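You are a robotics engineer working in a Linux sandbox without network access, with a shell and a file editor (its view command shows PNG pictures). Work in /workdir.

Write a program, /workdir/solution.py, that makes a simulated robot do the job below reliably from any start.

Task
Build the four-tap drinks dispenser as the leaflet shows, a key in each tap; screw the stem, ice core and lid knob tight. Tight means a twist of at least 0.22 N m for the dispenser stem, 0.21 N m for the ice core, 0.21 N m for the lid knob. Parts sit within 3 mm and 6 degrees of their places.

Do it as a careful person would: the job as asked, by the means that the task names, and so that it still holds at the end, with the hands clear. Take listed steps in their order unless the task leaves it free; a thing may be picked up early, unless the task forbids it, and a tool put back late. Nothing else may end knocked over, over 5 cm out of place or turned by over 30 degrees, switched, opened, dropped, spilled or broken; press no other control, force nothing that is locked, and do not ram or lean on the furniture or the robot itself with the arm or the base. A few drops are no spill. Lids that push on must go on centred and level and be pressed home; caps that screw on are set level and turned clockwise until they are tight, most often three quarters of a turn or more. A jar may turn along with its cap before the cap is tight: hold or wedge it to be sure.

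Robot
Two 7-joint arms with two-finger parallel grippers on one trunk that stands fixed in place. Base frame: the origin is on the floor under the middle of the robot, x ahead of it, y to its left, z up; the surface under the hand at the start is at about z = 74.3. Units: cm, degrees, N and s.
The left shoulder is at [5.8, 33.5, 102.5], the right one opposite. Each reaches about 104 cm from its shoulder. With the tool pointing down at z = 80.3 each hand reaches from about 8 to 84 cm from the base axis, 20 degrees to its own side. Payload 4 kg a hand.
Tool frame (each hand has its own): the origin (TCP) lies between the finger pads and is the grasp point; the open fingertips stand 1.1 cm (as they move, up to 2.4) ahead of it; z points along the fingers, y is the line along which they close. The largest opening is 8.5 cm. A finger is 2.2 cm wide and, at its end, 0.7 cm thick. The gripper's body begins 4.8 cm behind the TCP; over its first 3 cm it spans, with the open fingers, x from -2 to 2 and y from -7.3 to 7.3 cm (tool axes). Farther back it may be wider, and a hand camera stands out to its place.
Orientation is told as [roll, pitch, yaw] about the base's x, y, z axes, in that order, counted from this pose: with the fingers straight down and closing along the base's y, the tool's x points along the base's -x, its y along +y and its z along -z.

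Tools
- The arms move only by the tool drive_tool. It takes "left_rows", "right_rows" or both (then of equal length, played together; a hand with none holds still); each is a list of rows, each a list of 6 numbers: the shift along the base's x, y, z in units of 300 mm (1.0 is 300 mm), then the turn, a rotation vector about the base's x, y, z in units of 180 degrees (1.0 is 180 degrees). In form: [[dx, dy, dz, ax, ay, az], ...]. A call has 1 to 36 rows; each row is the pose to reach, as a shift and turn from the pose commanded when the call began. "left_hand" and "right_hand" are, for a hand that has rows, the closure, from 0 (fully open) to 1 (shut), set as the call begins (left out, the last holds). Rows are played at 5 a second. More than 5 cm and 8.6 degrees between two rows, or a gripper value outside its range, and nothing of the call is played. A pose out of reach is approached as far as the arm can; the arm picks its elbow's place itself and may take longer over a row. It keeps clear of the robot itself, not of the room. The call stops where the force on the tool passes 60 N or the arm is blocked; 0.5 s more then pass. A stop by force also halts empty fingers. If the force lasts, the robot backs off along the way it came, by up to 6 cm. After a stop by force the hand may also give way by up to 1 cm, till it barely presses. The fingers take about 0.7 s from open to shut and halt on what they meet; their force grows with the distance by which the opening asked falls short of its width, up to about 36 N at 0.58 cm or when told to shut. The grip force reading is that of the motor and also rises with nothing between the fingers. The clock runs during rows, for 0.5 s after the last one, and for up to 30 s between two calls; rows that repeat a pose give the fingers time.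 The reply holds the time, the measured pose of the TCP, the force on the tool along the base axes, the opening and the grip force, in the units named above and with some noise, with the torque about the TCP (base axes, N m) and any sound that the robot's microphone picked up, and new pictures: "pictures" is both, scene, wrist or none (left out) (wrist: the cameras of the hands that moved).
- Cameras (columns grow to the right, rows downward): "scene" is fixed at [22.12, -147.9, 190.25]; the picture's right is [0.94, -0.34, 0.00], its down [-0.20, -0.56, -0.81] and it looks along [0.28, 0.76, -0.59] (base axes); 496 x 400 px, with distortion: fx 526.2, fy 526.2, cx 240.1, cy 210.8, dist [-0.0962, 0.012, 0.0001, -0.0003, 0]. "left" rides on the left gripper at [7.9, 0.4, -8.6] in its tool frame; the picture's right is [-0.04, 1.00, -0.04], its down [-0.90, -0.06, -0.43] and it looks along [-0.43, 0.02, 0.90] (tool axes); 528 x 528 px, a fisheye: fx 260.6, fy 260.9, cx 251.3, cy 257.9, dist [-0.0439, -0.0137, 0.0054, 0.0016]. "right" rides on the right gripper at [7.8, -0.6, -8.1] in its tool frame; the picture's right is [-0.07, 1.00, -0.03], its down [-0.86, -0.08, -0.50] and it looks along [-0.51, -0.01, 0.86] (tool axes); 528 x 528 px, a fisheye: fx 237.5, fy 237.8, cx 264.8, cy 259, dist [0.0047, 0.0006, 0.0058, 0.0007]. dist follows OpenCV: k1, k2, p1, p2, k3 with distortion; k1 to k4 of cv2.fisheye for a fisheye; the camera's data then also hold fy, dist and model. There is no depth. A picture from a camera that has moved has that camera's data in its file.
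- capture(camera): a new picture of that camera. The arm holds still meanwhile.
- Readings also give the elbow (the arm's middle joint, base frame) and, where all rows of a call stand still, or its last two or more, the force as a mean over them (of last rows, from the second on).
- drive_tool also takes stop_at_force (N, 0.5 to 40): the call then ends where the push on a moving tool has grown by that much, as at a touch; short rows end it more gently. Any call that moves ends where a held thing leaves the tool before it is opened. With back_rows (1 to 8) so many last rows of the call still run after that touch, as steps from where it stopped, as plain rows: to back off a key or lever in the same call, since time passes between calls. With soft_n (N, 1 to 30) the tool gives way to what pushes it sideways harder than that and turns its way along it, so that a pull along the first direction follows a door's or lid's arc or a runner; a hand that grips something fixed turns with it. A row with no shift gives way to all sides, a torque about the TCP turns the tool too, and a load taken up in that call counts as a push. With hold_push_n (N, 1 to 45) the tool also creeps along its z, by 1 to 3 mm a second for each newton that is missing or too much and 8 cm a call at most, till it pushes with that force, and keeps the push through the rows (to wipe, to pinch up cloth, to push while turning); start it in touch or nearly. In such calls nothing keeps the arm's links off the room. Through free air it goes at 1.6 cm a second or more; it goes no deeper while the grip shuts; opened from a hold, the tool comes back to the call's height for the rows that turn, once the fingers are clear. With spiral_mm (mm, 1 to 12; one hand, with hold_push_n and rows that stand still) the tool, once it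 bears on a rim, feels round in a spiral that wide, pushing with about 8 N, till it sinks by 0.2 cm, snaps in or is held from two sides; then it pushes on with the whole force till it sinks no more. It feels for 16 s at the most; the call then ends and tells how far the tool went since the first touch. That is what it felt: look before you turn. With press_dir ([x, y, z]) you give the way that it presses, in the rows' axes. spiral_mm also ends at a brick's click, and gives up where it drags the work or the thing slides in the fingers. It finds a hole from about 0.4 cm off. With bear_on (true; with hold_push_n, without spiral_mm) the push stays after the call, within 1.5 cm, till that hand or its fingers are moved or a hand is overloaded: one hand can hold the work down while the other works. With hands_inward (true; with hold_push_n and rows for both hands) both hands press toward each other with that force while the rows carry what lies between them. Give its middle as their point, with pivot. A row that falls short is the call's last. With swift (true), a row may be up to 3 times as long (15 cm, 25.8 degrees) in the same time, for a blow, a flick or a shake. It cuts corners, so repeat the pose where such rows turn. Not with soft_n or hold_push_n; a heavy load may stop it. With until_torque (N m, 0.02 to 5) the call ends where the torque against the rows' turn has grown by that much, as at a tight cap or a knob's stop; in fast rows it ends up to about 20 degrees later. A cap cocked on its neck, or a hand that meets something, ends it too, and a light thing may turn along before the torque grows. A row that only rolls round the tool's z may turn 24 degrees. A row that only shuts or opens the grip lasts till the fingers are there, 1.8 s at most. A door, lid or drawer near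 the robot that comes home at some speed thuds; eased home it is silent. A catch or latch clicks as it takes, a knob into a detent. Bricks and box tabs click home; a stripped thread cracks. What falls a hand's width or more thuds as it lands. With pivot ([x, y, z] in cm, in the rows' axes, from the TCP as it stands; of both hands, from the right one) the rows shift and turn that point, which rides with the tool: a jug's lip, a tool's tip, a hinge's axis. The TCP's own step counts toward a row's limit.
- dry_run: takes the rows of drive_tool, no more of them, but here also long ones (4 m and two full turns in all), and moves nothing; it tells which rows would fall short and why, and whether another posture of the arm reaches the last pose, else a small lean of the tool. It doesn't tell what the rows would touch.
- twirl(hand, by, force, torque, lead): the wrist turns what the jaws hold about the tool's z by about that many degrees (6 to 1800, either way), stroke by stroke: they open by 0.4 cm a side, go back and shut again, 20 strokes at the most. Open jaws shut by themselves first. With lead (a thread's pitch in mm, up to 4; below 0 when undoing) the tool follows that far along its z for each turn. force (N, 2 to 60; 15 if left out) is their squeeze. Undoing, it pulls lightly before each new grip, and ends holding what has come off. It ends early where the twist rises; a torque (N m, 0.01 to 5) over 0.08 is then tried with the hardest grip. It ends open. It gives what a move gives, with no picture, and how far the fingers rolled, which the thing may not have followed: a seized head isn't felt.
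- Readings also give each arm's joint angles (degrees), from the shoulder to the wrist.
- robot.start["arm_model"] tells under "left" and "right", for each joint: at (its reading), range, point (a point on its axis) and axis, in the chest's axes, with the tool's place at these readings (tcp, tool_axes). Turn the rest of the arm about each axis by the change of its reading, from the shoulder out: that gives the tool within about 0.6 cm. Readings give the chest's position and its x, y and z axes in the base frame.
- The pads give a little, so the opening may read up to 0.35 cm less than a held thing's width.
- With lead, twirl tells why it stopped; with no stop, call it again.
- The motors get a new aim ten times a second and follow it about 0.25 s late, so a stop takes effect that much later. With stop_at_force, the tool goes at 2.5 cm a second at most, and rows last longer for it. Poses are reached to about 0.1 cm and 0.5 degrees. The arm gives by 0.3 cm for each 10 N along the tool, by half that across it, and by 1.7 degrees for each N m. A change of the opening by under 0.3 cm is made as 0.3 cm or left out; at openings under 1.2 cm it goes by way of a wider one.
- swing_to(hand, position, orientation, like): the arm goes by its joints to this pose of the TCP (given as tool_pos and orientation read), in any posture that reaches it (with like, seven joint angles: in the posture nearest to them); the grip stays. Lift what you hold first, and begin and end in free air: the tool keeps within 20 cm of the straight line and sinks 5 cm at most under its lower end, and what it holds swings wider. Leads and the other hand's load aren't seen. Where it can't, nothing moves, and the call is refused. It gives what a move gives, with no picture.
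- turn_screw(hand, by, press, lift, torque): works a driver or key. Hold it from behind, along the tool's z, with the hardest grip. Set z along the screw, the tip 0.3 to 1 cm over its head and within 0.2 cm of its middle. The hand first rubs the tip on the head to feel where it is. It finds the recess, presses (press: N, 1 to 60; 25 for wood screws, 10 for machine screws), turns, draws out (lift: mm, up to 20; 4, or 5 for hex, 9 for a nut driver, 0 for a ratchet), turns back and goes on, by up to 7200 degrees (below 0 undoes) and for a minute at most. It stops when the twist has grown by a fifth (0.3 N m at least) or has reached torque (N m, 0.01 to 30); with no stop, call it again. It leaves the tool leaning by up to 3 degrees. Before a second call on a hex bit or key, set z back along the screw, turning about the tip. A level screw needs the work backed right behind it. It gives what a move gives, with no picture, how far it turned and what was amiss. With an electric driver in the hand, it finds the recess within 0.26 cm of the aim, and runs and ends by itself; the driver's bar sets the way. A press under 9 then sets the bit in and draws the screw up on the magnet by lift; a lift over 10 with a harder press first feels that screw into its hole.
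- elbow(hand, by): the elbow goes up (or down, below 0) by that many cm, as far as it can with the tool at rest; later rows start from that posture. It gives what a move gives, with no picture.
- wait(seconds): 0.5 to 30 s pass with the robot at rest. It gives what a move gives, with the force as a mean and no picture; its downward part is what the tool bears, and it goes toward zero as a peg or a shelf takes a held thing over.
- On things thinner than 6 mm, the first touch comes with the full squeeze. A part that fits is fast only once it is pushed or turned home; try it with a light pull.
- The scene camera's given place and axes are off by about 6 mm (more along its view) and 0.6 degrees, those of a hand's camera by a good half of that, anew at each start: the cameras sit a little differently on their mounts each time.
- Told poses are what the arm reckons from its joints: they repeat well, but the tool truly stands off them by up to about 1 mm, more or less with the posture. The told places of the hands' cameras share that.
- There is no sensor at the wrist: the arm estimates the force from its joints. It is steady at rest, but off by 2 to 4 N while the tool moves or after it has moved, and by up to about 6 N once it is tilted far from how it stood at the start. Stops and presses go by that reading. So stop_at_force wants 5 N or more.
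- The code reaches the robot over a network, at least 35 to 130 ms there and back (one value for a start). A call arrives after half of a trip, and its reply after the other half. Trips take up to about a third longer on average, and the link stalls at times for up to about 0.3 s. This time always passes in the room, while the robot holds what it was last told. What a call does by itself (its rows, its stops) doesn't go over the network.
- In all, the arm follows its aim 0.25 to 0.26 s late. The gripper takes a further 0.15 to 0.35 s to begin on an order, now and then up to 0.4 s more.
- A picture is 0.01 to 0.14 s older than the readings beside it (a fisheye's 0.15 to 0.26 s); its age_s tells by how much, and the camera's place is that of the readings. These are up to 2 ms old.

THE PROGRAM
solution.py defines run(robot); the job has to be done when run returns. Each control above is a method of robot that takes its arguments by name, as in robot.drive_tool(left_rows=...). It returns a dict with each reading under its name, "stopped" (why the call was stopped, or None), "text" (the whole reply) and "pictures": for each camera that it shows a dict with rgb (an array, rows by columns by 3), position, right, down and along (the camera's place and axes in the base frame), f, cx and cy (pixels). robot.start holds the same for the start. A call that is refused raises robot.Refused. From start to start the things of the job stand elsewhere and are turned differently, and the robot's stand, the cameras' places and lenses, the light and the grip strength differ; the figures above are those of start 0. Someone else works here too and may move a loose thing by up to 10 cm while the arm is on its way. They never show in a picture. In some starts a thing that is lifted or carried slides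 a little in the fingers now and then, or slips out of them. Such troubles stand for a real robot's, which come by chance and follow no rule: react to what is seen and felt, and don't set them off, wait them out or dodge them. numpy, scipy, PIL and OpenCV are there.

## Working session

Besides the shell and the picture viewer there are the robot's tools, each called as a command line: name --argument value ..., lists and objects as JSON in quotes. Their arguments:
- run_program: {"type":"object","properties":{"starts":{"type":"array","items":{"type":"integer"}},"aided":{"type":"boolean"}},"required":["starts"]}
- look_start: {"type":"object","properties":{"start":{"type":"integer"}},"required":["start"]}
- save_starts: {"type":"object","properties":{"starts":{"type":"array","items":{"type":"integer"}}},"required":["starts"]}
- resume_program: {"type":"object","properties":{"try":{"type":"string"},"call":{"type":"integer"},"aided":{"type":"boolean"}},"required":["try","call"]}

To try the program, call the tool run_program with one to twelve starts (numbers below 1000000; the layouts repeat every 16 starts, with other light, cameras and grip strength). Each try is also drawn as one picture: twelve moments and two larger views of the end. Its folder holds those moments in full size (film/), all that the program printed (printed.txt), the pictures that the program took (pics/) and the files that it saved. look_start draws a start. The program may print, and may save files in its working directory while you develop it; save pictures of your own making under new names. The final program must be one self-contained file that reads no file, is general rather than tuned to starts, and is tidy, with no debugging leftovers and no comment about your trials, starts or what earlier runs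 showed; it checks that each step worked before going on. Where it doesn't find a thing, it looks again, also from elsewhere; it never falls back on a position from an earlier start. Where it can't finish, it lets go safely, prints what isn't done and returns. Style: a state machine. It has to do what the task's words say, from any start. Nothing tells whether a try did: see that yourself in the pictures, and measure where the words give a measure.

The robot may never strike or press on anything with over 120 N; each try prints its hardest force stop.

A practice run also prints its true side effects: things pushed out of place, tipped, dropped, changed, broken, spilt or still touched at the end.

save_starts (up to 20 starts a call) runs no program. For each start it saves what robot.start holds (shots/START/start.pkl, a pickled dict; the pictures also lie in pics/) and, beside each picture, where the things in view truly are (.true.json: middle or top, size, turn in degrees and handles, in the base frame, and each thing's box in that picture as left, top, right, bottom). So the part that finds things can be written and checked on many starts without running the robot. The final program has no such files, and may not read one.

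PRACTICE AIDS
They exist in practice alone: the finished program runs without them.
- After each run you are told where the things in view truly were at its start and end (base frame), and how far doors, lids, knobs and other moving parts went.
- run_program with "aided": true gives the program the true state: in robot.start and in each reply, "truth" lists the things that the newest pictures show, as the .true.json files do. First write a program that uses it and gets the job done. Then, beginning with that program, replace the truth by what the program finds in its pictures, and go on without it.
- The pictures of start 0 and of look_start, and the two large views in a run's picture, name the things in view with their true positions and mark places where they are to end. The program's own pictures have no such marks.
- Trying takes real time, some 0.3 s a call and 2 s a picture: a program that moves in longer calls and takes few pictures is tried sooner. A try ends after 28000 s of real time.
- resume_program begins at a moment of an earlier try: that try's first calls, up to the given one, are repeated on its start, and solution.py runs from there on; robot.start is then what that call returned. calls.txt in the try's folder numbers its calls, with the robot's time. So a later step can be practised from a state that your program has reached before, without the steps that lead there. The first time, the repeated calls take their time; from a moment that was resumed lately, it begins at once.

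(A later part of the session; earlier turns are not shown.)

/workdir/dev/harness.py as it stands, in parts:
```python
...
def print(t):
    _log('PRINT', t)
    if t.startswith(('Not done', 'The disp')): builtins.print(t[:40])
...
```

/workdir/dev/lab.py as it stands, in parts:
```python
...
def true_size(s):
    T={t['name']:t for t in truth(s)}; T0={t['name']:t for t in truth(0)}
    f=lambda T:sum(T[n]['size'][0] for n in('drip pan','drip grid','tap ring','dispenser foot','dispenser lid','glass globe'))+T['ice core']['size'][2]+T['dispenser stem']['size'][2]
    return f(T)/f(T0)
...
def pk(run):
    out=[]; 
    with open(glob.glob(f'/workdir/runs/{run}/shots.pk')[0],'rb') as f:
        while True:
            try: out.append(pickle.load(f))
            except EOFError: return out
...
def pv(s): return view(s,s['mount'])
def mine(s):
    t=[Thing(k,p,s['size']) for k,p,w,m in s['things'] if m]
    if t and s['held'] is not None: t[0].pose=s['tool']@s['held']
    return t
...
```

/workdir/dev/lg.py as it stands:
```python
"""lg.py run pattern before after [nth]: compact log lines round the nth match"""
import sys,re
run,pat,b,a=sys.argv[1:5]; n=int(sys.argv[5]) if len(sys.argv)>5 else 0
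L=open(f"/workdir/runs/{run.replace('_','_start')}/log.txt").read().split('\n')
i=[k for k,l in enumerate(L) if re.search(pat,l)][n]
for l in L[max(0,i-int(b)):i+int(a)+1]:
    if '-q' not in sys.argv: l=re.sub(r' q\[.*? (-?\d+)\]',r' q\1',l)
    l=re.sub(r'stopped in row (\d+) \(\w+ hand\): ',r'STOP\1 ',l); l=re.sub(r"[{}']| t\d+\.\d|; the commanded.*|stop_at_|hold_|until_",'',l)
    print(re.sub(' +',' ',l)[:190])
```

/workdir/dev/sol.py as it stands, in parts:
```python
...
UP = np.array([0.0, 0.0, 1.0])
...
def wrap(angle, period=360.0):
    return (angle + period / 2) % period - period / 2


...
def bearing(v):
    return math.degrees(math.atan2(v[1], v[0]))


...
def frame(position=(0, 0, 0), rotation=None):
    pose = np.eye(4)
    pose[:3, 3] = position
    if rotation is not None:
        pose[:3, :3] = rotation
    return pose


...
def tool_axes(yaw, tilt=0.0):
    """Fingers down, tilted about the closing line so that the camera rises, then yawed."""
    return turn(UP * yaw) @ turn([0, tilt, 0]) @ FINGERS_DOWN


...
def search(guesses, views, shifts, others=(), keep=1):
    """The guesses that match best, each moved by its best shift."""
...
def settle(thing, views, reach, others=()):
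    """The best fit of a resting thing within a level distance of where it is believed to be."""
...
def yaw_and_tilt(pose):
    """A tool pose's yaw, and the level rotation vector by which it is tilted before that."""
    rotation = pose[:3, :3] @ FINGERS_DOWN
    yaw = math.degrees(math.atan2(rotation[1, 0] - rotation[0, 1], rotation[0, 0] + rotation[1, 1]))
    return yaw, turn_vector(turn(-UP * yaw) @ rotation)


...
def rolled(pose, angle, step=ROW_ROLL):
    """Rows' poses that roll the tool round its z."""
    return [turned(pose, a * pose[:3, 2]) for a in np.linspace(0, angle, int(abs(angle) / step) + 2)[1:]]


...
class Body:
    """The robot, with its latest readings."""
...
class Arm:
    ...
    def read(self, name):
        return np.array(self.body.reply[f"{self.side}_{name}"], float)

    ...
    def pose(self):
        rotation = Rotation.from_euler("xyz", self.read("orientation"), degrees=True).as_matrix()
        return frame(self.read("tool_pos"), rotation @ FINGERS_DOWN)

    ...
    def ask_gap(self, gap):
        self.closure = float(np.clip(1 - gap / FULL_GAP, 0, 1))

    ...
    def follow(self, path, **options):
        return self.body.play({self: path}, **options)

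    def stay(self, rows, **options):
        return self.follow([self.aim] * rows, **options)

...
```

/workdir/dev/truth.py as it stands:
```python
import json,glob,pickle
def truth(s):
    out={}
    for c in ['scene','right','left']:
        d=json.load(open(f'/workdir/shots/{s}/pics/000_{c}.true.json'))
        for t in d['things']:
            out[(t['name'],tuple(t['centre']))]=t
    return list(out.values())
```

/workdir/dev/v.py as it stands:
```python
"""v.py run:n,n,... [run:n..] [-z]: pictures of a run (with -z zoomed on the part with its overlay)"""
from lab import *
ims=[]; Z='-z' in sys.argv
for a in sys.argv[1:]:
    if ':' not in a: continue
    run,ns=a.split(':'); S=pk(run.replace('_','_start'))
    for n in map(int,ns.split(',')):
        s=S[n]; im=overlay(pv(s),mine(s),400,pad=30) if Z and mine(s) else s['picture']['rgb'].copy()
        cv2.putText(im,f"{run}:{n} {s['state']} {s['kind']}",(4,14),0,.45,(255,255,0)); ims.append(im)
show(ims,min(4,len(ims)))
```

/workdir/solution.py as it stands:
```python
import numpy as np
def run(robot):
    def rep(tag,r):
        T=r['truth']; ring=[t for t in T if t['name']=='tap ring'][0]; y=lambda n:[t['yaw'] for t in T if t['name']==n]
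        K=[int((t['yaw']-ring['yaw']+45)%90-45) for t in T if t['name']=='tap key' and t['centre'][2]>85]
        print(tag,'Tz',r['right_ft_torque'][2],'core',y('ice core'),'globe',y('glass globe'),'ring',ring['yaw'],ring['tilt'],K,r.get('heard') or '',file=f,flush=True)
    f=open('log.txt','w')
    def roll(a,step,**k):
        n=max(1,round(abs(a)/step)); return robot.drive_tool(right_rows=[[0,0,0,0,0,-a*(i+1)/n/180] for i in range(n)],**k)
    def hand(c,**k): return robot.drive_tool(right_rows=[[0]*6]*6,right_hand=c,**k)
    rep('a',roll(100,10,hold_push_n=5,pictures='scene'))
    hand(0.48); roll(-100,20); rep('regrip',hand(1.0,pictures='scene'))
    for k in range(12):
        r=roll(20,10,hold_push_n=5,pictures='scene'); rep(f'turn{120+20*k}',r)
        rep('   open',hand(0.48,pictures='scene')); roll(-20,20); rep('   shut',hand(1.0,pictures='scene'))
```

```bash
cd /workdir; cat runs/029_start23/log.txt | tr -d ',[]' | sed 's/\.0 / /g'
```

```text
a Tz 0.21 core -125 globe -165 ring -77 0 0 1 -1 2 
regrip Tz 0.24 core -125 globe -165 ring -77 0 0 1 -1 2 
turn120 Tz 0.02 core -145 globe -165 ring -77 0 0 1 -1 2 
   open Tz 0.14 core -146 globe -165 ring -77 0 0 1 -1 2 
   shut Tz 0.18 core -146 globe -165 ring -77 0 0 1 -1 2 
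turn140 Tz 0.24 core -166 globe -165 ring -77 0 0 1 -1 2 
   open Tz 0.21 core -166 globe -165 ring -77 0 0 1 -1 2 
   shut Tz 0.15 core -166 globe -165 ring -77 0 0 1 -1 2 
turn160 Tz 0.24 core 174 globe -165 ring -77 0 0 1 -1 2 
   open Tz 0.07 core 174 globe -165 ring -77 0 0 1 -1 2 
   shut Tz 0.14 core 174 globe -165 ring -77 0 0 1 -1 2 
turn180 Tz 0.24 core 154 globe -165 ring -77 0 0 1 -1 2 
   open Tz 0.22 core 154 globe -165 ring -77 0 0 1 -1 2 
   shut Tz 0.32 core 154 globe -165 ring -77 0 0 1 -1 2 
turn200 Tz 0.05 core 134 globe -165 ring -77 0 0 1 -1 2 
   open Tz 0.01 core 134 globe -165 ring -77 0 0 1 -1 2 
   shut Tz 0.3 core 152 globe -165 ring -77 0 0 1 -1 2 
turn220 Tz 0.09 core 132 globe -165 ring -77 0 0 1 -1 2 
   open Tz 0.1 core 132 globe -165 ring -77 0 0 1 -1 2 
   shut Tz -0.01 core 142 globe -165 ring -77 0 0 1 -1 2 
turn240 Tz 0.22 core 123 globe -165 ring -77 0 0 1 -1 2 
   open Tz 0.24 core 122 globe -165 ring -77 0 0 1 -1 2 
   shut Tz 0.1 core 136 globe -165 ring -77 0 0 1 -1 2 
turn260 Tz 0.34 core 116 globe -165 ring -77 0 -6 3 1 -1 
   open Tz 0.25 core 116 globe -165 ring -77 0 -6 3 1 -1 
   shut Tz 0.17 core 118 globe -165 ring -77 0 -6 3 1 -1 
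turn280 Tz 0.45 core 99 globe -166 ring -78 0 -6 3 1 -1 
   open Tz 0.09 core 99 globe -167 ring -78 0 -6 3 1 -1 
   shut Tz 0.12 core 99 globe -166 ring -78 0 -6 2 1 -1 
turn300 Tz 0.44 core 94 globe -169 ring -81 0 -6 3 1 -1 
   open Tz 0 core 94 globe -169 ring -81 0 -6 3 1 -1 
   shut Tz 0 core 94 globe -169 ring -81 0 -6 3 1 -1 
turn320 Tz 0.5 core 89 globe -172 ring -84 0 -5 3 2 0 
   open Tz 0.25 core 88 globe -172 ring -84 0 -5 3 2 0 
   shut Tz 0.27 core 88 globe -172 ring -84 0 -5 3 2 0 
turn340 Tz 0.6 core 86 globe -173 ring -85 0 -5 3 2 0 
   open Tz 0.22 core 86 globe -173 ring -85 0 -5 3 2 0 
   shut Tz 0.18 core 86 globe -173 ring -85 0 -5 3 2 0 
```

```bash
cd /workdir; cat > dev/exp2.py <<'E'
import numpy as np
def run(robot):
    f=open('log.txt','w'); last={}; st={}
    def ch(r):
        T=r['truth']; ring=[t for t in T if t['name']=='tap ring'][0]; s=0; n=0
        for t in T:
            if t['name']=='ice core': st['y']=t['yaw']
            if t['name']=='tap key' and t['centre'][2]>85:
                d=np.array(t['centre'])-ring['centre']; k=round((np.degrees(np.arctan2(d[1],d[0]))-ring['yaw'])/90)%4; y=t['yaw']-ring['yaw']; n+=1
                s+=abs((y-last.get(k,y)+180)%360-180); last[k]=y
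        return f"{s:.0f}"+('' if n==4 else f'({n}k)')
    def roll(a,step,**k):
        n=max(1,int(np.ceil(abs(a)/step))); return robot.drive_tool(right_rows=[[0,0,0,0,0,-a*(i+1)/n/180] for i in range(n)],**k)
    def hand(c,n=6,**k): return robot.drive_tool(right_rows=[[0]*6]*n,right_hand=c,**k)
    P=dict(pictures='scene')
    to=lambda y:(st['y']-y+180)%360-180
    roll(100,10,hold_push_n=5); hand(0.48); roll(-100,20); ch(hand(1.0,**P))
    V={'fast p5':(22,dict(hold_push_n=5)),'slow p5':(10,dict(hold_push_n=5)),'slow p20':(10,dict(hold_push_n=20)),'slow p1':(10,dict(hold_push_n=1)),'slow none':(10,{})}
    for rep in range(3):
        for name,(step,k) in V.items():
            a=ch(roll(to(112),step,**k,**P)); y=st['y']; b=ch(hand(1.0,25,**P)); c=ch(roll(to(-160),22,hold_push_n=3,**P))
            print(name,a,'dwell',b,'back',c,y,file=f,flush=True)
        a=ch(roll(to(120),22,hold_push_n=5,**P)); o=[]
        for n in (5,5,15): o+=[ch(hand(0.48,n,**P)),st['y']]
        print('open',a,o,ch(hand(1.0,**P)),st['y'],ch(roll(to(-160),22,hold_push_n=3,**P)),file=f,flush=True)
E
cp dev/exp2.py solution.py; python -m py_compile solution.py
```

```text
(no output)
```

resume_program --try "027_start23" --call 239 --aided true

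```text
start 23: the program ran to its end; ended at 926 s after 67 calls; force stops 0; side effects: dd core is still touched; picture: runs/030_start23/film.png
truly, at the start (base frame, cm): dispenser foot middle [70.7, -12.2, 77.5], turned -86.0 degrees; drip pan middle [76.2, 5.4, 75.6], turned -79.0 degrees; drip grid middle [65.4, 23.0, 76.0], turned -98.0 degrees; tap ring middle [76.9, -29.8, 76.6], turned -59.0 degrees; tap key middle [57.3, -20.9, 77.0], turned 100.0 degrees; tap key middle [58.0, -25.1, 77.0], turned 107.0 degrees; tap key middle [58.7, -29.3, 77.0], turned -14.0 degrees; tap key middle [59.5, -33.6, 77.0], turned -63.0 degrees; rubber seal middle [58.1, -2.6, 76.1], turned 59.0 degrees; glass globe middle [84.8, 27.5, 78.9], turned -74.0 degrees; strainer ring middle [54.9, -44.5, 75.6], turned -58.0 degrees; dispenser lid middle [78.2, -46.4, 76.7], turned -92.0 degrees; dispenser stem middle [62.6, 9.7, 80.6], turned -94.0 degrees; ice core middle [65.2, -37.2, 80.8], turned -125.0 degrees; lid knob middle [65.9, -24.0, 76.3], turned -88.0 degrees; key block middle [58.4, -27.2, 75.7], turned -80.0 degrees
truly, at the end (base frame, cm): dispenser foot middle [58.0, -60.8, 77.5], turned -136.0 degrees; drip pan middle [58.0, -60.7, 77.1], turned -140.0 degrees; drip grid middle [58.0, -60.8, 77.8], turned -144.0 degrees; tap ring middle [58.0, -60.8, 86.2], turned -76.0 degrees; tap key middle [59.6, -67.4, 88.1], turned 9.0 degrees; tap key middle [56.3, -54.1, 88.1], turned -5.0 degrees; tap key middle [51.3, -62.4, 88.1], turned -107.0 degrees; tap key middle [64.6, -59.1, 88.1], turned -93.0 degrees; rubber seal middle [57.9, -60.8, 88.3], turned -6.0 degrees; glass globe middle [57.9, -60.8, 92.6], turned -166.0 degrees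; strainer ring middle [54.9, -44.5, 75.6], turned -58.0 degrees; dispenser lid middle [78.2, -46.4, 76.7], turned -92.0 degrees; dispenser stem middle [58.0, -60.8, 84.7], turned 140.0 degrees; ice core middle [58.0, -60.8, 95.0], turned -160.0 degrees; lid knob middle [65.9, -24.0, 76.3], turned -88.0 degrees; key block middle [58.3, -27.2, 75.7], turned -80.0 degrees
```

```bash
cd /workdir; cat runs/030_start23/log.txt | tr -d ",[]'" | sed 's/\.0\b//g'
```

```text
fast p5 0 dwell 0 back 0 112
slow p5 0 dwell 1 back 40 112
slow p20 1 dwell 1 back 1 113
slow p1 1 dwell 0 back 3 112
slow none 1 dwell 1 back 0 112
open 0 0 120 0 120 0 120 0 120 1
fast p5 1 dwell 0 back 0 112
slow p5 0 dwell 0 back 0 112
slow p20 20 dwell 0 back 4 129
slow p1 17 dwell 1 back 0 129
slow none 0 dwell 0 back 0 112
open 0 0 120 0 120 0 120 0 120 0
fast p5 0 dwell 0 back 0 112
slow p5 0 dwell 0 back 0 112
slow p20 28 dwell 0 back 0 107
slow p1 0 dwell 0 back 0 112
slow none 0 dwell 1 back 1 112
open 0 0 120 0 120 0 120 0 120 0
```

```bash
cd /workdir; python - <<'E'
s=open('dev/exp2.py').read()
s=s[:s.index("    V={")]+'''    V={'fast none':(22,{}),'slow none':(10,{}),'fast p5':(22,dict(hold_push_n=5)),'slow p5':(10,dict(hold_push_n=5)),'slow light':(10,dict(right_hand=1-2.9/8.5)),'crawl':(4,{}),'outside p5':(10,dict(hold_push_n=5))}
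    R={n:[] for n in V}
    for rep in range(10):
        for name,(step,k) in V.items():
            if 'light' in name: g=hand(k['right_hand'])['right_grasp_force']
            for y in ((-70,-170) if 'outside' in name else (110,-170)):
                a=ch(roll(to(y),step,**k,**P)); e=to(y)
                R[name].append(('.' if a in '0123' else a)+(f'/{e:.0f}' if abs(e)>2 else ''))
            if 'light' in name: hand(1.0)
        open('log.txt','w').write('\\n'.join(f"{n}: {' '.join(v)}" for n,v in R.items())+f' grip {g}')
'''
open('dev/exp3.py','w').write(s)
E
cp dev/exp3.py solution.py; python -m py_compile solution.py
```

```text
(no output)
```

resume_program --try "027_start23" --call 239 --aided true

```text
start 23: the program ran to its end; ended at 1135 s after 164 calls; force stops 0; side effects: dd core is still touched; picture: runs/031_start23/film.png
truly, at the start (base frame, cm): dispenser foot middle [70.7, -12.2, 77.5], turned -86.0 degrees; drip pan middle [76.2, 5.4, 75.6], turned -79.0 degrees; drip grid middle [65.4, 23.0, 76.0], turned -98.0 degrees; tap ring middle [76.9, -29.8, 76.6], turned -59.0 degrees; tap key middle [57.3, -20.9, 77.0], turned 100.0 degrees; tap key middle [58.0, -25.1, 77.0], turned 107.0 degrees; tap key middle [58.7, -29.3, 77.0], turned -14.0 degrees; tap key middle [59.5, -33.6, 77.0], turned -63.0 degrees; rubber seal middle [58.1, -2.6, 76.1], turned 59.0 degrees; glass globe middle [84.8, 27.5, 78.9], turned -74.0 degrees; strainer ring middle [54.9, -44.5, 75.6], turned -58.0 degrees; dispenser lid middle [78.2, -46.4, 76.7], turned -92.0 degrees; dispenser stem middle [62.6, 9.7, 80.6], turned -94.0 degrees; ice core middle [65.2, -37.2, 80.8], turned -125.0 degrees; lid knob middle [65.9, -24.0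, 76.3], turned -88.0 degrees; key block middle [58.4, -27.2, 75.7], turned -80.0 degrees
truly, at the end (base frame, cm): dispenser foot middle [58.1, -60.8, 77.5], turned -138.0 degrees; drip pan middle [58.0, -60.7, 77.1], turned -142.0 degrees; drip grid middle [58.0, -60.8, 77.8], turned -145.0 degrees; tap ring middle [58.0, -60.8, 86.2], turned -107.0 degrees; tap key middle [56.0, -67.3, 88.1], turned 25.0 degrees; tap key middle [69.9, -59.1, 75.6], turned -12.0 degrees; tap key middle [51.5, -58.8, 88.1], turned -124.0 degrees; tap key middle [64.6, -62.8, 88.1], turned -109.0 degrees; rubber seal middle [58.1, -60.8, 88.3], turned -23.0 degrees; glass globe middle [58.0, -60.8, 92.6], turned -179.0 degrees; strainer ring middle [54.9, -44.5, 75.6], turned -58.0 degrees; dispenser lid middle [78.2, -46.4, 76.7], turned -92.0 degrees; dispenser stem middle [58.1, -60.8, 84.7], turned 124.0 degrees; ice core middle [58.1, -60.8, 95.0], turned -171.0 degrees; lid knob middle [65.9, -24.0, 76.3], turned -88.0 degrees; key block middle [58.3, -27.2, 75.7], turned -80.0 degrees
```

```bash
cd /workdir; cat runs/031_start23/log.txt
```

```text
fast none: . . 32(3k)/16 0(3k) 20(3k)/16 0(3k) 1(3k) 0(3k) 0(3k) 0(3k) 0(3k) 0(3k) 0(3k) 0(3k) 0(3k) 0(3k) 0(3k) 0(3k) 0(3k) 0(3k)
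slow none: . . 0(3k) 0(3k) 0(3k) 0(3k) 0(3k) 0(3k) 0(3k) 0(3k) 0(3k) 0(3k) 0(3k) 0(3k) 0(3k) 0(3k) 0(3k) 0(3k) 0(3k) 0(3k)
fast p5: 225/15 1(3k) 0(3k) 0(3k) 0(3k) 0(3k) 0(3k) 0(3k) 0(3k) 0(3k) 0(3k) 0(3k) 0(3k) 0(3k) 0(3k) 0(3k) 0(3k) 0(3k) 0(3k) 0(3k)
slow p5: 1(3k) 1(3k) 0(3k) 4(3k)/13 0(3k) 0(3k) 0(3k) 0(3k) 1(3k) 0(3k) 0(3k) 0(3k) 0(3k) 0(3k) 0(3k) 0(3k) 0(3k) 0(3k) 0(3k) 0(3k)
slow light: 13(3k)/20 1(3k) 0(3k) 0(3k) 0(3k) 1(3k) 1(3k) 0(3k) 0(3k) 0(3k) 0(3k) 0(3k) 21(3k)/10 20(3k) 0(3k)/3 0(3k) 0(3k) 0(3k) 0(3k) 0(3k)
crawl: 0(3k) 0(3k) 0(3k) 0(3k) 0(3k) 0(3k) 0(3k) 0(3k) 1(3k) 0(3k) 0(3k) 0(3k) 0(3k) 0(3k) 0(3k) 0(3k) 0(3k) 0(3k) 0(3k) 0(3k)
outside p5: 0(3k) 0(3k) 0(3k) 0(3k) 3(3k) 0(3k) 1(3k) 0(3k) 0(3k) 0(3k) 0(3k) 0(3k) 0(3k) 0(3k) 0(3k) 0(3k) 0(3k) 0(3k) 0(3k) 0(3k) grip 4.5
```

```bash
cd /workdir; python - <<'E'
s=open('dev/exp2.py').read()
s=s[:s.index("    V={")]+'''    def line(r):
        c=ch(r); y=lambda n:[int(t['yaw']) for t in r['truth'] if t['name']==n][0]
        return f"{r['right_orientation'][2]:.0f}>{y('ice core')} s{y('dispenser stem')} T{r['right_ft_torque'][2]:.1f}"+('' if c in '01' else f' K{c}')+(' '+r['heard'] if r.get('heard') else '')
    for step,n in ((4,24),(12,8)):
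        ch(roll(to(165),10,**P))
        print(' | '.join(line(roll(step,step,**P)) for _ in range(n)),file=f,flush=True)
        print('back',' | '.join(line(roll(-12,12,**P)) for _ in range(7)),file=f,flush=True)
'''
open('dev/exp4.py','w').write(s)
E
cp dev/exp4.py solution.py; python -m py_compile solution.py
```

```text
(no output)
```

resume_program --try "027_start23" --call 239 --aided true

```text
start 23: the program ran to its end; ended at 749 s after 52 calls; force stops 0; side effects: dd core is still touched; picture: runs/032_start23/film.png
truly, at the start (base frame, cm): dispenser foot middle [70.7, -12.2, 77.5], turned -86.0 degrees; drip pan middle [76.2, 5.4, 75.6], turned -79.0 degrees; drip grid middle [65.4, 23.0, 76.0], turned -98.0 degrees; tap ring middle [76.9, -29.8, 76.6], turned -59.0 degrees; tap key middle [57.3, -20.9, 77.0], turned 100.0 degrees; tap key middle [58.0, -25.1, 77.0], turned 107.0 degrees; tap key middle [58.7, -29.3, 77.0], turned -14.0 degrees; tap key middle [59.5, -33.6, 77.0], turned -63.0 degrees; rubber seal middle [58.1, -2.6, 76.1], turned 59.0 degrees; glass globe middle [84.8, 27.5, 78.9], turned -74.0 degrees; strainer ring middle [54.9, -44.5, 75.6], turned -58.0 degrees; dispenser lid middle [78.2, -46.4, 76.7], turned -92.0 degrees; dispenser stem middle [62.6, 9.7, 80.6], turned -94.0 degrees; ice core middle [65.2, -37.2, 80.8], turned -125.0 degrees; lid knob middle [65.9, -24.0, 76.3], turned -88.0 degrees; key block middle [58.4, -27.2, 75.7], turned -80.0 degrees
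truly, at the end (base frame, cm): dispenser foot middle [57.9, -60.9, 77.5], turned -136.0 degrees; drip pan middle [57.9, -60.8, 77.1], turned -140.0 degrees; drip grid middle [57.9, -60.8, 77.8], turned -144.0 degrees; tap ring middle [58.0, -60.8, 86.2], turned -85.0 degrees; tap key middle [58.6, -67.7, 88.1], turned -4.0 degrees; tap key middle [57.3, -54.0, 88.1], turned -5.0 degrees; tap key middle [51.1, -61.5, 88.1], turned -77.0 degrees; tap key middle [64.7, -60.2, 88.1], turned -84.0 degrees; rubber seal middle [57.9, -60.9, 88.3], turned -14.0 degrees; glass globe middle [58.0, -60.8, 92.6], turned -175.0 degrees; strainer ring middle [54.9, -44.5, 75.6], turned -58.0 degrees; dispenser lid middle [78.2, -46.4, 76.7], turned -92.0 degrees; dispenser stem middle [57.9, -60.9, 84.7], turned 135.0 degrees; ice core middle [57.9, -60.9, 95.0], turned 173.0 degrees; lid knob middle [65.9, -24.0, 76.3], turned -88.0 degrees; key block middle [58.3, -27.2, 75.7], turned -80.0 degrees
```

```bash
cd /workdir; cat runs/032_start23/log.txt
```

```text
-133>161 s144 T0.2 | -137>157 s144 T0.1 | -141>153 s144 T0.2 | -145>149 s144 T0.1 | -149>145 s144 T0.1 | -153>141 s144 T0.1 | -157>137 s144 T0.2 | -160>133 s144 T0.1 | -165>129 s144 T0.1 | -169>125 s144 T0.1 | -173>121 s144 T0.1 | -176>117 s144 T0.2 | 180>113 s144 T0.3 | 175>109 s144 T0.3 | 172>106 s143 T0.2 | 168>98 s145 T0.5 K36 | 164>98 s145 T0.4 | 160>96 s143 T0.4 | 156>94 s141 T0.6 K3 | 152>92 s139 T0.7 K3 | 148>90 s138 T0.7 K3 | 144>88 s137 T0.5 K3 | 140>88 s137 T0.3 | 136>88 s137 T0.5
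back 147>98 s137 T-0.2 | 159>111 s137 T0.1 | 172>123 s137 T0.1 | -177>135 s137 T0.1 | -165>147 s137 T0.3 | -153>159 s137 T0.1 | -141>171 s137 T0.2
-159>153 s137 T0.1 | -171>141 s137 T0.2 | 178>129 s137 T0.1 | 165>117 s137 T0.1 | 153>119 s135 T0.2 K9 | 141>107 s135 T0.2 | 130>96 s135 T0.4 | 118>90 s135 T0.6
back 128>100 s135 T-0.0 | 141>113 s135 T0.1 | 153>125 s135 T0.1 | 165>137 s135 T0.2 | 177>149 s135 T0.1 | -171>161 s135 T0.2 | -159>173 s135 T0.2
```

```bash
cd /workdir; python - <<'E'
s=open('dev/exp2.py').read()
s=s.replace("            if t['name']=='ice core'","            if t['name']=='dispenser stem': st['s']=t['yaw']\n            if t['name']=='ice core'").replace("+('' if n==4 else f'({n}k)')","")
s=s[:s.index("    V={")]+'''    V={'fast pull':(22,.4),'slow pull':(6,.4),'fast none':(22,0),'slow none':(6,0),'crawl none':(2.1,0),'fast push':(22,-.4),'slow push':(6,-.4)}
    R={n:[] for n in V}; F={}
    def up(z): return robot.drive_tool(right_rows=[[0,0,z/30,0,0,0]]*2)
    for rep in range(12):
        for name,(step,z) in V.items():
            F[name]=up(z)['right_ft_force'][2]
            for rel in (-40,25):
                y=st['s']+rel; a=ch(roll(to(y),max(step,abs(to(y))/35),**P)); e=to(y)
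                R[name].append((' ' if rel<0 else ',')+('' if int(a)<4 else a)+(f'/{e:.0f}' if abs(e)>4 else ''))
            up(-z)
        open('log.txt','w').write('\\n'.join(f"{n} {F[n]}: {''.join(v)}" for n,v in R.items())+f" stem {st['s']}")
'''
open('dev/exp5.py','w').write(s)
E
cp dev/exp5.py solution.py; python -m py_compile solution.py
```

```text
(no output)
```

resume_program --try "027_start23" --call 239 --aided true

```text
start 23: the program ran to its end; ended at 1069 s after 340 calls; force stops 0; side effects: dd core is still touched; picture: runs/033_start23/film.png
truly, at the start (base frame, cm): dispenser foot middle [70.7, -12.2, 77.5], turned -86.0 degrees; drip pan middle [76.2, 5.4, 75.6], turned -79.0 degrees; drip grid middle [65.4, 23.0, 76.0], turned -98.0 degrees; tap ring middle [76.9, -29.8, 76.6], turned -59.0 degrees; tap key middle [57.3, -20.9, 77.0], turned 100.0 degrees; tap key middle [58.0, -25.1, 77.0], turned 107.0 degrees; tap key middle [58.7, -29.3, 77.0], turned -14.0 degrees; tap key middle [59.5, -33.6, 77.0], turned -63.0 degrees; rubber seal middle [58.1, -2.6, 76.1], turned 59.0 degrees; glass globe middle [84.8, 27.5, 78.9], turned -74.0 degrees; strainer ring middle [54.9, -44.5, 75.6], turned -58.0 degrees; dispenser lid middle [78.2, -46.4, 76.7], turned -92.0 degrees; dispenser stem middle [62.6, 9.7, 80.6], turned -94.0 degrees; ice core middle [65.2, -37.2, 80.8], turned -125.0 degrees; lid knob middle [65.9, -24.0, 76.3], turned -88.0 degrees; key block middle [58.4, -27.2, 75.7], turned -80.0 degrees
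truly, at the end (base frame, cm): dispenser foot middle [53.7, -52.4, 78.9], turned -55.0 degrees; drip pan middle [53.7, -52.4, 78.5], turned -58.0 degrees; drip grid middle [53.6, -52.4, 79.2], turned -62.0 degrees; tap ring middle [51.5, -52.4, 87.4], turned 144.0 degrees; tap key middle [45.5, -48.5, 87.9], turned -166.0 degrees; tap key middle [47.6, -55.0, 78.8], turned 1.0 degrees; tap key middle [54.8, -46.8, 90.2], turned 126.0 degrees; tap key middle [47.2, -58.1, 88.2], turned 140.0 degrees; rubber seal middle [51.0, -52.4, 89.4], turned -144.0 degrees; glass globe middle [50.0, -52.4, 93.5], turned 57.0 degrees; strainer ring middle [54.9, -44.4, 75.6], turned -58.0 degrees; dispenser lid middle [78.2, -46.4, 76.7], turned -92.0 degrees; dispenser stem middle [51.9, -52.4, 85.9], turned 9.0 degrees; ice core middle [49.4, -52.5, 95.8], turned -47.0 degrees; lid knob middle [65.9, -24.0, 76.3], turned -88.0 degrees; key block middle [58.3, -27.2, 75.7], turned -80.0 degrees
```

```bash
cd /workdir; cat runs/033_start23/log.txt
```

```text
fast pull 26.3:  , 4, ,/-18 /-14,/-79 /-14,/-79 /-14,/-79 /-14,/-79 /-14,/-79 /-14,/-79 /-15,/-80 /-14,/-80 /-15,/-80
slow pull 28.4:  , , /-14,/-79 /-14,/-79 /-14,/-79 /-14,/-79 /-14,/-79 /-14,/-79 /-14,/-80 /-14,/-79 /-14,/-79 /-14,/-80
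fast none 36.9:  , , /-14,/-79 /-14,/-80 /-13,/-80 /-13,/-79 /-13,/-79 /-14,/-79 /-14,/-79 /-14,/-79 /-14,/-80 /-14,/-80
slow none 37.3:  31/9, , /-14,/-79 /-15,/-80 /-15,/-79 /-14,/-79 /-14,/-79 /-15,/-79 /-15,/-80 /-14,/-80 /-14,/-80 /-15,/-80
crawl none 37.5:  , ,39 /-15,/-80 /-15,/-80 /-14,/-79 /-13,/-79 /-14,/-79 /-14,/-78 /-14,/-79 /-14,/-79 /-15,/-79 /-14,/-80
fast push 46.1:  , ,22/-45 /-14,/-79 /-14,/-79 /-15,/-79 /-14,/-80 /-14,/-79 /-14,/-79 /-13,/-79 /-15,/-79 /-15,/-79 /-16,/-80
slow push 45.9:  45/10,23/6 , /-14,/-79 /-14,/-79 /-15,/-79 /-15,/-79 /-14,/-79 /-13,/-79 /-14,/-79 /-15,/-80 /-15,/-80 /-15,/-80 stem 9.0
```

```bash
cd /workdir; cat > dev/exp6.py <<'E'

def run(robot):
    import pickle
    robot.start.setdefault('arm_model',{s:{'point':[0,[5.8,y,0]]} for s,y in(('left',33.5),('right',-33.5))})
    body=Body(robot); arm=body.arms[1]; arm.closure=1; last={}; st={}
    def ch():
        T=body.reply['truth']; ring=[t for t in T if t['name']=='tap ring'][0]; s=0
        for t in T:
            st[t['name']]=t
            if t['name']=='tap key' and t['centre'][2]>85:
                k=round((bearing(np.array(t['centre'])-ring['centre'])-ring['yaw'])/90)%4; y=t['yaw']-ring['yaw']
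                s+=abs(wrap(y-last.get(k,y))); last[k]=y
        return s
    to=lambda rel:wrap(st['ice core']['yaw']-st['dispenser stem']['yaw']-rel)
    P=dict(pictures='scene')
    arm.follow(rolled(arm.aim,100,10),hold_push_n=5); arm.ask_gap(4.4); arm.stay(5,**P); ch()
    home=np.r_[st['ice core']['centre'][:2],arm.pose[2,3]]+[0,-.08,0]
    at=lambda z:frame(home+z*UP,tool_axes(yaw_and_tilt(arm.aim)[0]))
    arm.follow([at(0)]+rolled(at(0),-100)); arm.follow([at(0)]*2); arm.ask_gap(0); arm.stay(6,**P); ch(); home[2]=arm.pose[2,3]-.03
    V={'fast pull':(22,.3),'slow pull':(6,.3),'fast none':(22,0),'slow none':(6,0),'fast push':(22,-.3),'slow push':(6,-.3)}
    R={n:[] for n in V}; F={}
    for rep in range(14):
        for name,(step,z) in V.items():
            for rel in (-40,25):
                arm.follow([at(z)]*2+rolled(at(z),to(rel),step),**P); a=ch(); e=to(rel); F[name]=arm.read('ft_force')[2]
                R[name].append((' ' if rel<0 else ',')+('' if a<4 else f'{a:.0f}')+(f'/{e:.0f}' if abs(e)>4 else ''))
                if abs(e)>40: return
        open('log.txt','w').write('\n'.join(f"{n} {F[n]}: {''.join(v)}" for n,v in R.items())+f" stem {st['dispenser stem']['yaw']}")
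E
cat dev/sol.py dev/exp6.py > solution.py; python -m py_compile solution.py
```

```text
(no output)
```

resume_program --try "027_start23" --call 239 --aided true

```text
start 23: the program ran to its end; ended at 719 s after 8 calls; force stops 0; side effects: dd core is still touched; picture: runs/034_start23/film.png
truly, at the start (base frame, cm): dispenser foot middle [70.7, -12.2, 77.5], turned -86.0 degrees; drip pan middle [76.2, 5.4, 75.6], turned -79.0 degrees; drip grid middle [65.4, 23.0, 76.0], turned -98.0 degrees; tap ring middle [76.9, -29.8, 76.6], turned -59.0 degrees; tap key middle [57.3, -20.9, 77.0], turned 100.0 degrees; tap key middle [58.0, -25.1, 77.0], turned 107.0 degrees; tap key middle [58.7, -29.3, 77.0], turned -14.0 degrees; tap key middle [59.5, -33.6, 77.0], turned -63.0 degrees; rubber seal middle [58.1, -2.6, 76.1], turned 59.0 degrees; glass globe middle [84.8, 27.5, 78.9], turned -74.0 degrees; strainer ring middle [54.9, -44.5, 75.6], turned -58.0 degrees; dispenser lid middle [78.2, -46.4, 76.7], turned -92.0 degrees; dispenser stem middle [62.6, 9.7, 80.6], turned -94.0 degrees; ice core middle [65.2, -37.2, 80.8], turned -125.0 degrees; lid knob middle [65.9, -24.0, 76.3], turned -88.0 degrees; key block middle [58.4, -27.2, 75.7], turned -80.0 degrees
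truly, at the end (base frame, cm): dispenser foot middle [58.1, -60.8, 77.5], turned -143.0 degrees; drip pan middle [58.1, -60.7, 77.1], turned -147.0 degrees; drip grid middle [58.1, -60.7, 77.8], turned -151.0 degrees; tap ring middle [58.1, -60.8, 86.2], turned -94.0 degrees; tap key middle [57.6, -67.6, 88.1], turned -2.0 degrees; tap key middle [58.4, -54.5, 89.2], turned 15.0 degrees; tap key middle [51.3, -60.2, 88.1], turned -92.0 degrees; tap key middle [64.9, -61.3, 88.1], turned -89.0 degrees; rubber seal middle [58.1, -60.8, 88.3], turned -24.0 degrees; glass globe middle [58.1, -60.8, 92.6], turned 178.0 degrees; strainer ring middle [54.9, -44.5, 75.6], turned -58.0 degrees; dispenser lid middle [78.2, -46.4, 76.7], turned -92.0 degrees; dispenser stem middle [58.1, -60.8, 84.7], turned 131.0 degrees; ice core middle [58.1, -60.8, 95.0], turned 136.0 degrees; lid knob middle [65.9, -24.0, 76.3], turned -88.0 degrees; key block middle [58.3, -27.2, 75.7], turned -80.0 degrees
```

```bash
cd /workdir; cat runs/034_start23/log.txt
```

```text
cat: runs/034_start23/log.txt: No such file or directory
```

```bash
cd /workdir; python - <<'E'
s=open('dev/exp6.py').read()
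s=s[:s.index("    arm.follow(rolled(arm.aim,100,10)")]+'''    arm.follow(rolled(arm.aim,100,10),hold_push_n=5); home=arm.pose[:3,3].copy(); z0=home[2]
    at=lambda z:frame(home+z*UP,tool_axes(yaw_and_tilt(arm.aim)[0]))
    def regrip(gap=0):
        arm.ask_gap(4.4); arm.stay(5,**P); ch(); home[:]=np.r_[st['ice core']['centre'][:2],z0]+[0,-.06,0]
        arm.follow([at(0)]+rolled(at(0),arm.roll-60)); arm.follow([at(0)]*2); arm.ask_gap(gap); arm.stay(6,**P); ch(); home[2]=arm.pose[2,3]-.03
    V={'fast pull':(22,.25),'slow pull':(6,.25),'fast none':(22,0),'slow none':(6,0),'crawl':(1.5,0),'fast push':(22,-.3),'slow push':(6,-.3),'light':(6,0)}
    R={n:[] for n in V}; F={}
    for rep in range(20):
        regrip()
        for name,(step,z) in V.items():
            if name=='light': regrip(2.85)
            bad=0
            for rel in (-40,15):
                arm.follow([at(z)]*2+rolled(at(z),to(rel),step if rel<0 else 22),**P); a=ch(); e=to(rel); F[name]=arm.read('ft_force')[2]
                R[name].append((' ' if rel<0 else ',')+('' if a<4 else f'{a:.0f}')+(f'/{e:.0f}' if abs(e)>5 else '')); bad+=abs(e)>5
            if bad: regrip()
        open('log.txt','w').write('\\n'.join(f"{n} {F[n]}: {''.join(v)}" for n,v in R.items())+f" stem {st['dispenser stem']['yaw']}")
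'''
open('dev/exp7.py','w').write(s)
E
cat dev/sol.py dev/exp7.py > solution.py; python -m py_compile solution.py
```

```text
(no output)
```

resume_program --try "027_start23" --call 239 --aided true

```text
start 23: the program ran to its end; ended at 2013 s after 641 calls; force stops 0; side effects: dd core is still touched; picture: runs/035_start23/film.png
truly, at the start (base frame, cm): dispenser foot middle [70.7, -12.2, 77.5], turned -86.0 degrees; drip pan middle [76.2, 5.4, 75.6], turned -79.0 degrees; drip grid middle [65.4, 23.0, 76.0], turned -98.0 degrees; tap ring middle [76.9, -29.8, 76.6], turned -59.0 degrees; tap key middle [57.3, -20.9, 77.0], turned 100.0 degrees; tap key middle [58.0, -25.1, 77.0], turned 107.0 degrees; tap key middle [58.7, -29.3, 77.0], turned -14.0 degrees; tap key middle [59.5, -33.6, 77.0], turned -63.0 degrees; rubber seal middle [58.1, -2.6, 76.1], turned 59.0 degrees; glass globe middle [84.8, 27.5, 78.9], turned -74.0 degrees; strainer ring middle [54.9, -44.5, 75.6], turned -58.0 degrees; dispenser lid middle [78.2, -46.4, 76.7], turned -92.0 degrees; dispenser stem middle [62.6, 9.7, 80.6], turned -94.0 degrees; ice core middle [65.2, -37.2, 80.8], turned -125.0 degrees; lid knob middle [65.9, -24.0, 76.3], turned -88.0 degrees; key block middle [58.4, -27.2, 75.7], turned -80.0 degrees
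truly, at the end (base frame, cm): dispenser foot middle [55.4, -60.0, 77.5], turned 13.0 degrees; drip pan middle [55.4, -60.1, 77.1], turned 9.0 degrees; drip grid middle [55.4, -60.1, 77.8], turned 5.0 degrees; tap ring middle [55.4, -60.0, 86.2], turned -5.0 degrees; tap key middle [62.1, -50.5, 75.6], turned 180.0 degrees; tap key middle [48.5, -59.4, 88.1], turned 78.0 degrees; tap key middle [54.7, -66.8, 88.1], turned -170.0 degrees; tap key middle [56.0, -53.1, 88.1], turned -4.0 degrees; rubber seal middle [55.4, -60.0, 88.3], turned 60.0 degrees; glass globe middle [55.4, -60.0, 92.6], turned -108.0 degrees; strainer ring middle [54.9, -44.5, 75.6], turned -58.0 degrees; dispenser lid middle [78.2, -46.4, 76.7], turned -92.0 degrees; dispenser stem middle [55.4, -60.0, 84.7], turned -90.0 degrees; ice core middle [55.4, -60.0, 94.9], turned -78.0 degrees; lid knob middle [65.9, -24.0, 76.3], turned -88.0 degrees; key block middle [58.3, -27.2, 75.7], turned -80.0 degrees
```

```bash
cd /workdir; cat runs/035_start23/log.txt
```

```text
fast pull -6.6:  , , , , , , , , , , , , , , , , , , , ,
slow pull -13.1:  ,/-18 ,/-50 27/17, , 27/11, , ,/-48 ,/-42 ,/-30 ,/-37 ,/-34 ,/-34 ,/-48 ,/-30 ,/-43 /7,/-30 /10,/-23 /6,/-31 ,/-47 /7,/-37
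fast none 5.4:  4, , , , 103/23, ,/-6 , , , , , , , , , , , , , ,
slow none 5.0:  4, , 8/21, 26/17, ,4 , , , , , , , , , , , , , , ,
crawl 2.5:  , , 77/24, 29/28, 43/31, 11/21, , , , , , , , , , , , , , ,
fast push 13.2:  , , 7/40,33 , , , 14/-6, , , , , , , , , , , , , ,
slow push 23.2:  , , , , , , , , , , , , , , , , , , , ,
light 4.7:  /6, /6, /7,30/-9 , /8, , , , , , /6, ,/-9 , ,/-8 , , , , , , stem -90.0
```

```bash
cd /workdir/dev; python lg.py 027_17 'check key' 13 0 0 | cut -c1-150; python lg.py 027_19 'check knob' 2 0 0| cut -c1-150;  python lg.py 027_24 'check knob' 2 0 0| cut -c1-150; grep -h SURVEY ../runs/027_*/log.txt | grep -o "key [0-9.]*" | sort | head -4 | tr '\n' ' '; for d in ../runs/02[2-7]_*; do [ -f $d/log.txt ] && awk '/^PLAN/{k=$2} /spiral/{print k}' $d/log.txt; done | sort | uniq -c | tr '\n' ' '; python v.py 027_19:97 027_24:94 027_17:50,61 -z
```

```text
 c102 l 4 [55.16 -25.92 86.44] [0.1 29.8 146.6] F[1.1 -0.1 0.2] T[0.01 0.2 0.22] g2.53/0.0 q-15 
 c103 l 4 force: 12 [55.1 -25.92 79.58] [0.1 29.9 146.1] F[-0.3 1.0 0.3] T[-0.11 -0.09 0.05] g2.53/0.1 q-14 
 c104 l 6 [55.12 -25.87 79.61] [0.1 30.1 146.1] F[-0.6 1.0 0.3] T[-0.02 -0.04 0.05] g0.8/40.0 q-14 
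 c105 l 4 [55.17 -25.93 83.18] [0.1 30.2 146.1] F[-0.3 0.8 -2.0] T[-0.18 -0.13 -0.22] g0.8/40.1 q-15 
 hold v48 key m0.44 err[ 0.01 -0. -0.03] tilt 1
 c106 l 12 [55.39 -19.53 94.11] [0.1 30.3 164.8] F[0.2 -0.3 -0.3] T[0.04 -0.06 0.23] g0.8/40.2 q-31 
 hold v49 key m0.36 err[-0.04 -0.07 0.31] tilt 1
 fit v[49] tap ring m0.65 d[ 0. -0.13 0. ] err[ 0.01 -0.08 0. ] tilt 0
 c107 l 5 [58.36 -19.61 93.95] [0.0 30.3 164.8] F[1.5 -0.1 -0.5] T[-0.1 0.12 0.02] g0.8/39.9 q-30 
 c108 l 17 force: 6 [58.52 -19.69 91.26] [0.0 30.3 164.8] F[0.4 -0.8 1.9] T[0.11 0.13 0.05] g0.8/40.0 q-30 STOP17 the force on the tool changed by as 
 c109 l 4 [58.51 -19.67 91.24] [0.1 30.3 164.8] F[0.5 -0.6 0.1] T[0.11 -0.06 0.01] g1.95/0.0 q-30 
 c110 l 4 [58.45 -19.61 95.29] [0.1 30.3 164.9] F[0.7 0.3 -0.3] T[0.12 -0.09 -0.23] g1.95/0.1 q-30 
 fit v[50] key m0.23 d[-0.11 -0.47 -0. ] err[-0.24 -0.54 -0.05] tilt 0
!! check key: Setback(it is not in its place)
 c256 r 4 [65.25 -18.77 105.52] [-0.1 -0.4 69.1] F[-0.3 -3.1 -0.5] T[0.43 -0.02 -0.17] g4.36/0.1 q-129 
 fit v[97] knob m0.48 d[ 0.27 0.34 -0. ] err[-0.11 -0.15 -0.49] tilt 0
!! check knob: Setback(it is not in its place)
 c257 r 4 [57.08 2.46 106.62] [0.0 -0.1 4.7] F[-1.5 -0.4 -0.8] T[0.15 -0.18 0.28] g4.52/0.0 q136 
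 fit v[94] knob m0.61 d[0.25 0.25 0. ] err[ 0.34 0.17 -0.4 ] tilt 0
!! check knob: Setback(it is not in its place)
key 0.62 key 0.63 key 0.64 key 0.64       1 drip       6 ice       5 knob      25 lid       9 seal       5 stem       8 tap 
```

View /workdir/pics/m.png

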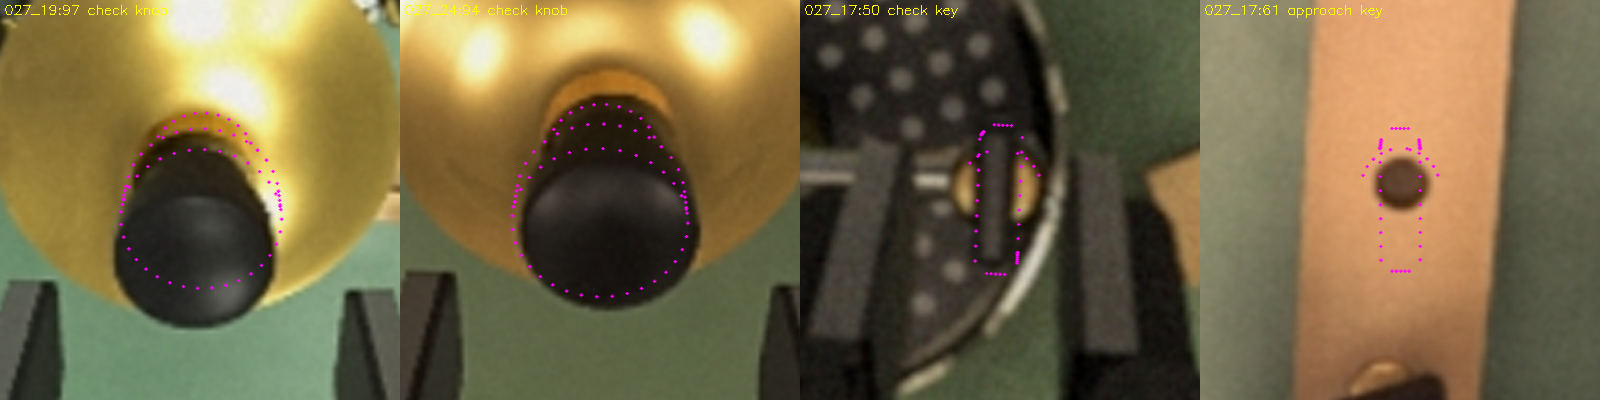

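```bash
cd /workdir/dev; python - <<'E'
from lab import *
import re
rows=[]
for d in sorted(glob.glob('/workdir/runs/02[237]_*')):
    L=open(d+'/log.txt').read(); n=int(d.split('start')[1]); s=float(re.search(r'SURVEY (\S+)',L).group(1))
    e=[(re.findall(r'fit v\S+ %s m\S+ d\[.*?\] err\[\s*\S+\s+\S+\s+(\S+)\s*\]'%k,L) or ['nan'])[-1] for k in('foot','stem','ice core','lid','knob')]
    if 'PLAN knob' in L and 'is built' in L or n==19: rows.append([n,100*(s/true_size(n%16)-1),*map(float,e)])
R=np.array(rows); print(R[np.argsort(R[:,-1])][[0,1,2,3,-3,-2,-1]]); print(R.mean(0),R.std(0))
S=pk('027_start17'); s=S[50]; v=pv(s); t=mine(s)[0]
for r in (0.1,0.2,0.3,0.6): f=settle(t,[v],r); print(r,round(f.match,2),f.at-t.at)
E
sed -n 1,92p src/20_camera.py | grep -n -A14 "def edge_directions"
```

```text
[[24.    0.09  0.06  0.02  0.08 -0.34 -0.4 ]
 [25.   -0.06  0.03  0.06  0.12 -0.37 -0.39]
 [16.   -0.2  -0.07 -0.01 -0.05 -0.15 -0.21]
 [31.   -0.01 -0.13 -0.06 -0.08 -0.17 -0.21]
 [12.   -0.21  0.06  0.02 -0.01 -0.1  -0.05]
 [10.    0.03 -0.05 -0.03  0.04 -0.01 -0.03]
 [19.   -0.   -0.02 -0.06 -1.97 -0.45  0.06]]
[14.52 -0.04 -0.03 -0.02 -0.08 -0.12 -0.13] [8.94 0.1  0.05 0.04 0.41 0.12 0.1 ]
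0.1 0.15 [ 0.04  0.07 -0.  ]
0.2 0.23 [-0.04 -0.13 -0.  ]
0.3 0.23 [-0.04 -0.13 -0.  ]
0.6 0.23 [-0.11 -0.47 -0.  ]
72:def edge_directions(image, grain=None):
73-    """The grain of an image and its edge directions, as doubled angles weighted from 0 to 1."""
74-    gx = cv2.Sobel(image, cv2.CV_32F, 1, 0, scale=0.125)
75-    gy = cv2.Sobel(image, cv2.CV_32F, 0, 1, scale=0.125)
76-    xx, xy, yy = (gx * gx).sum(2), (gx * gy).sum(2), (gy * gy).sum(2)
77-    if grain is None:
78-        grain = math.sqrt(np.percentile((xx + yy)[image.sum(2) > 150], 35))
79-    return grain, np.dstack([xx - yy, 2 * xy]) / (xx + yy + (2.0 * grain + 1.5) ** 2)[..., None]
80-
81-
82-def tints(colours):
83-    """The logarithms of red over green, of green over blue, and of green."""
84-    return np.log(colours + 8) @ np.array([[1, 0, 0], [-1, 1, 1], [0, -1, 0]])
85-
86-
```

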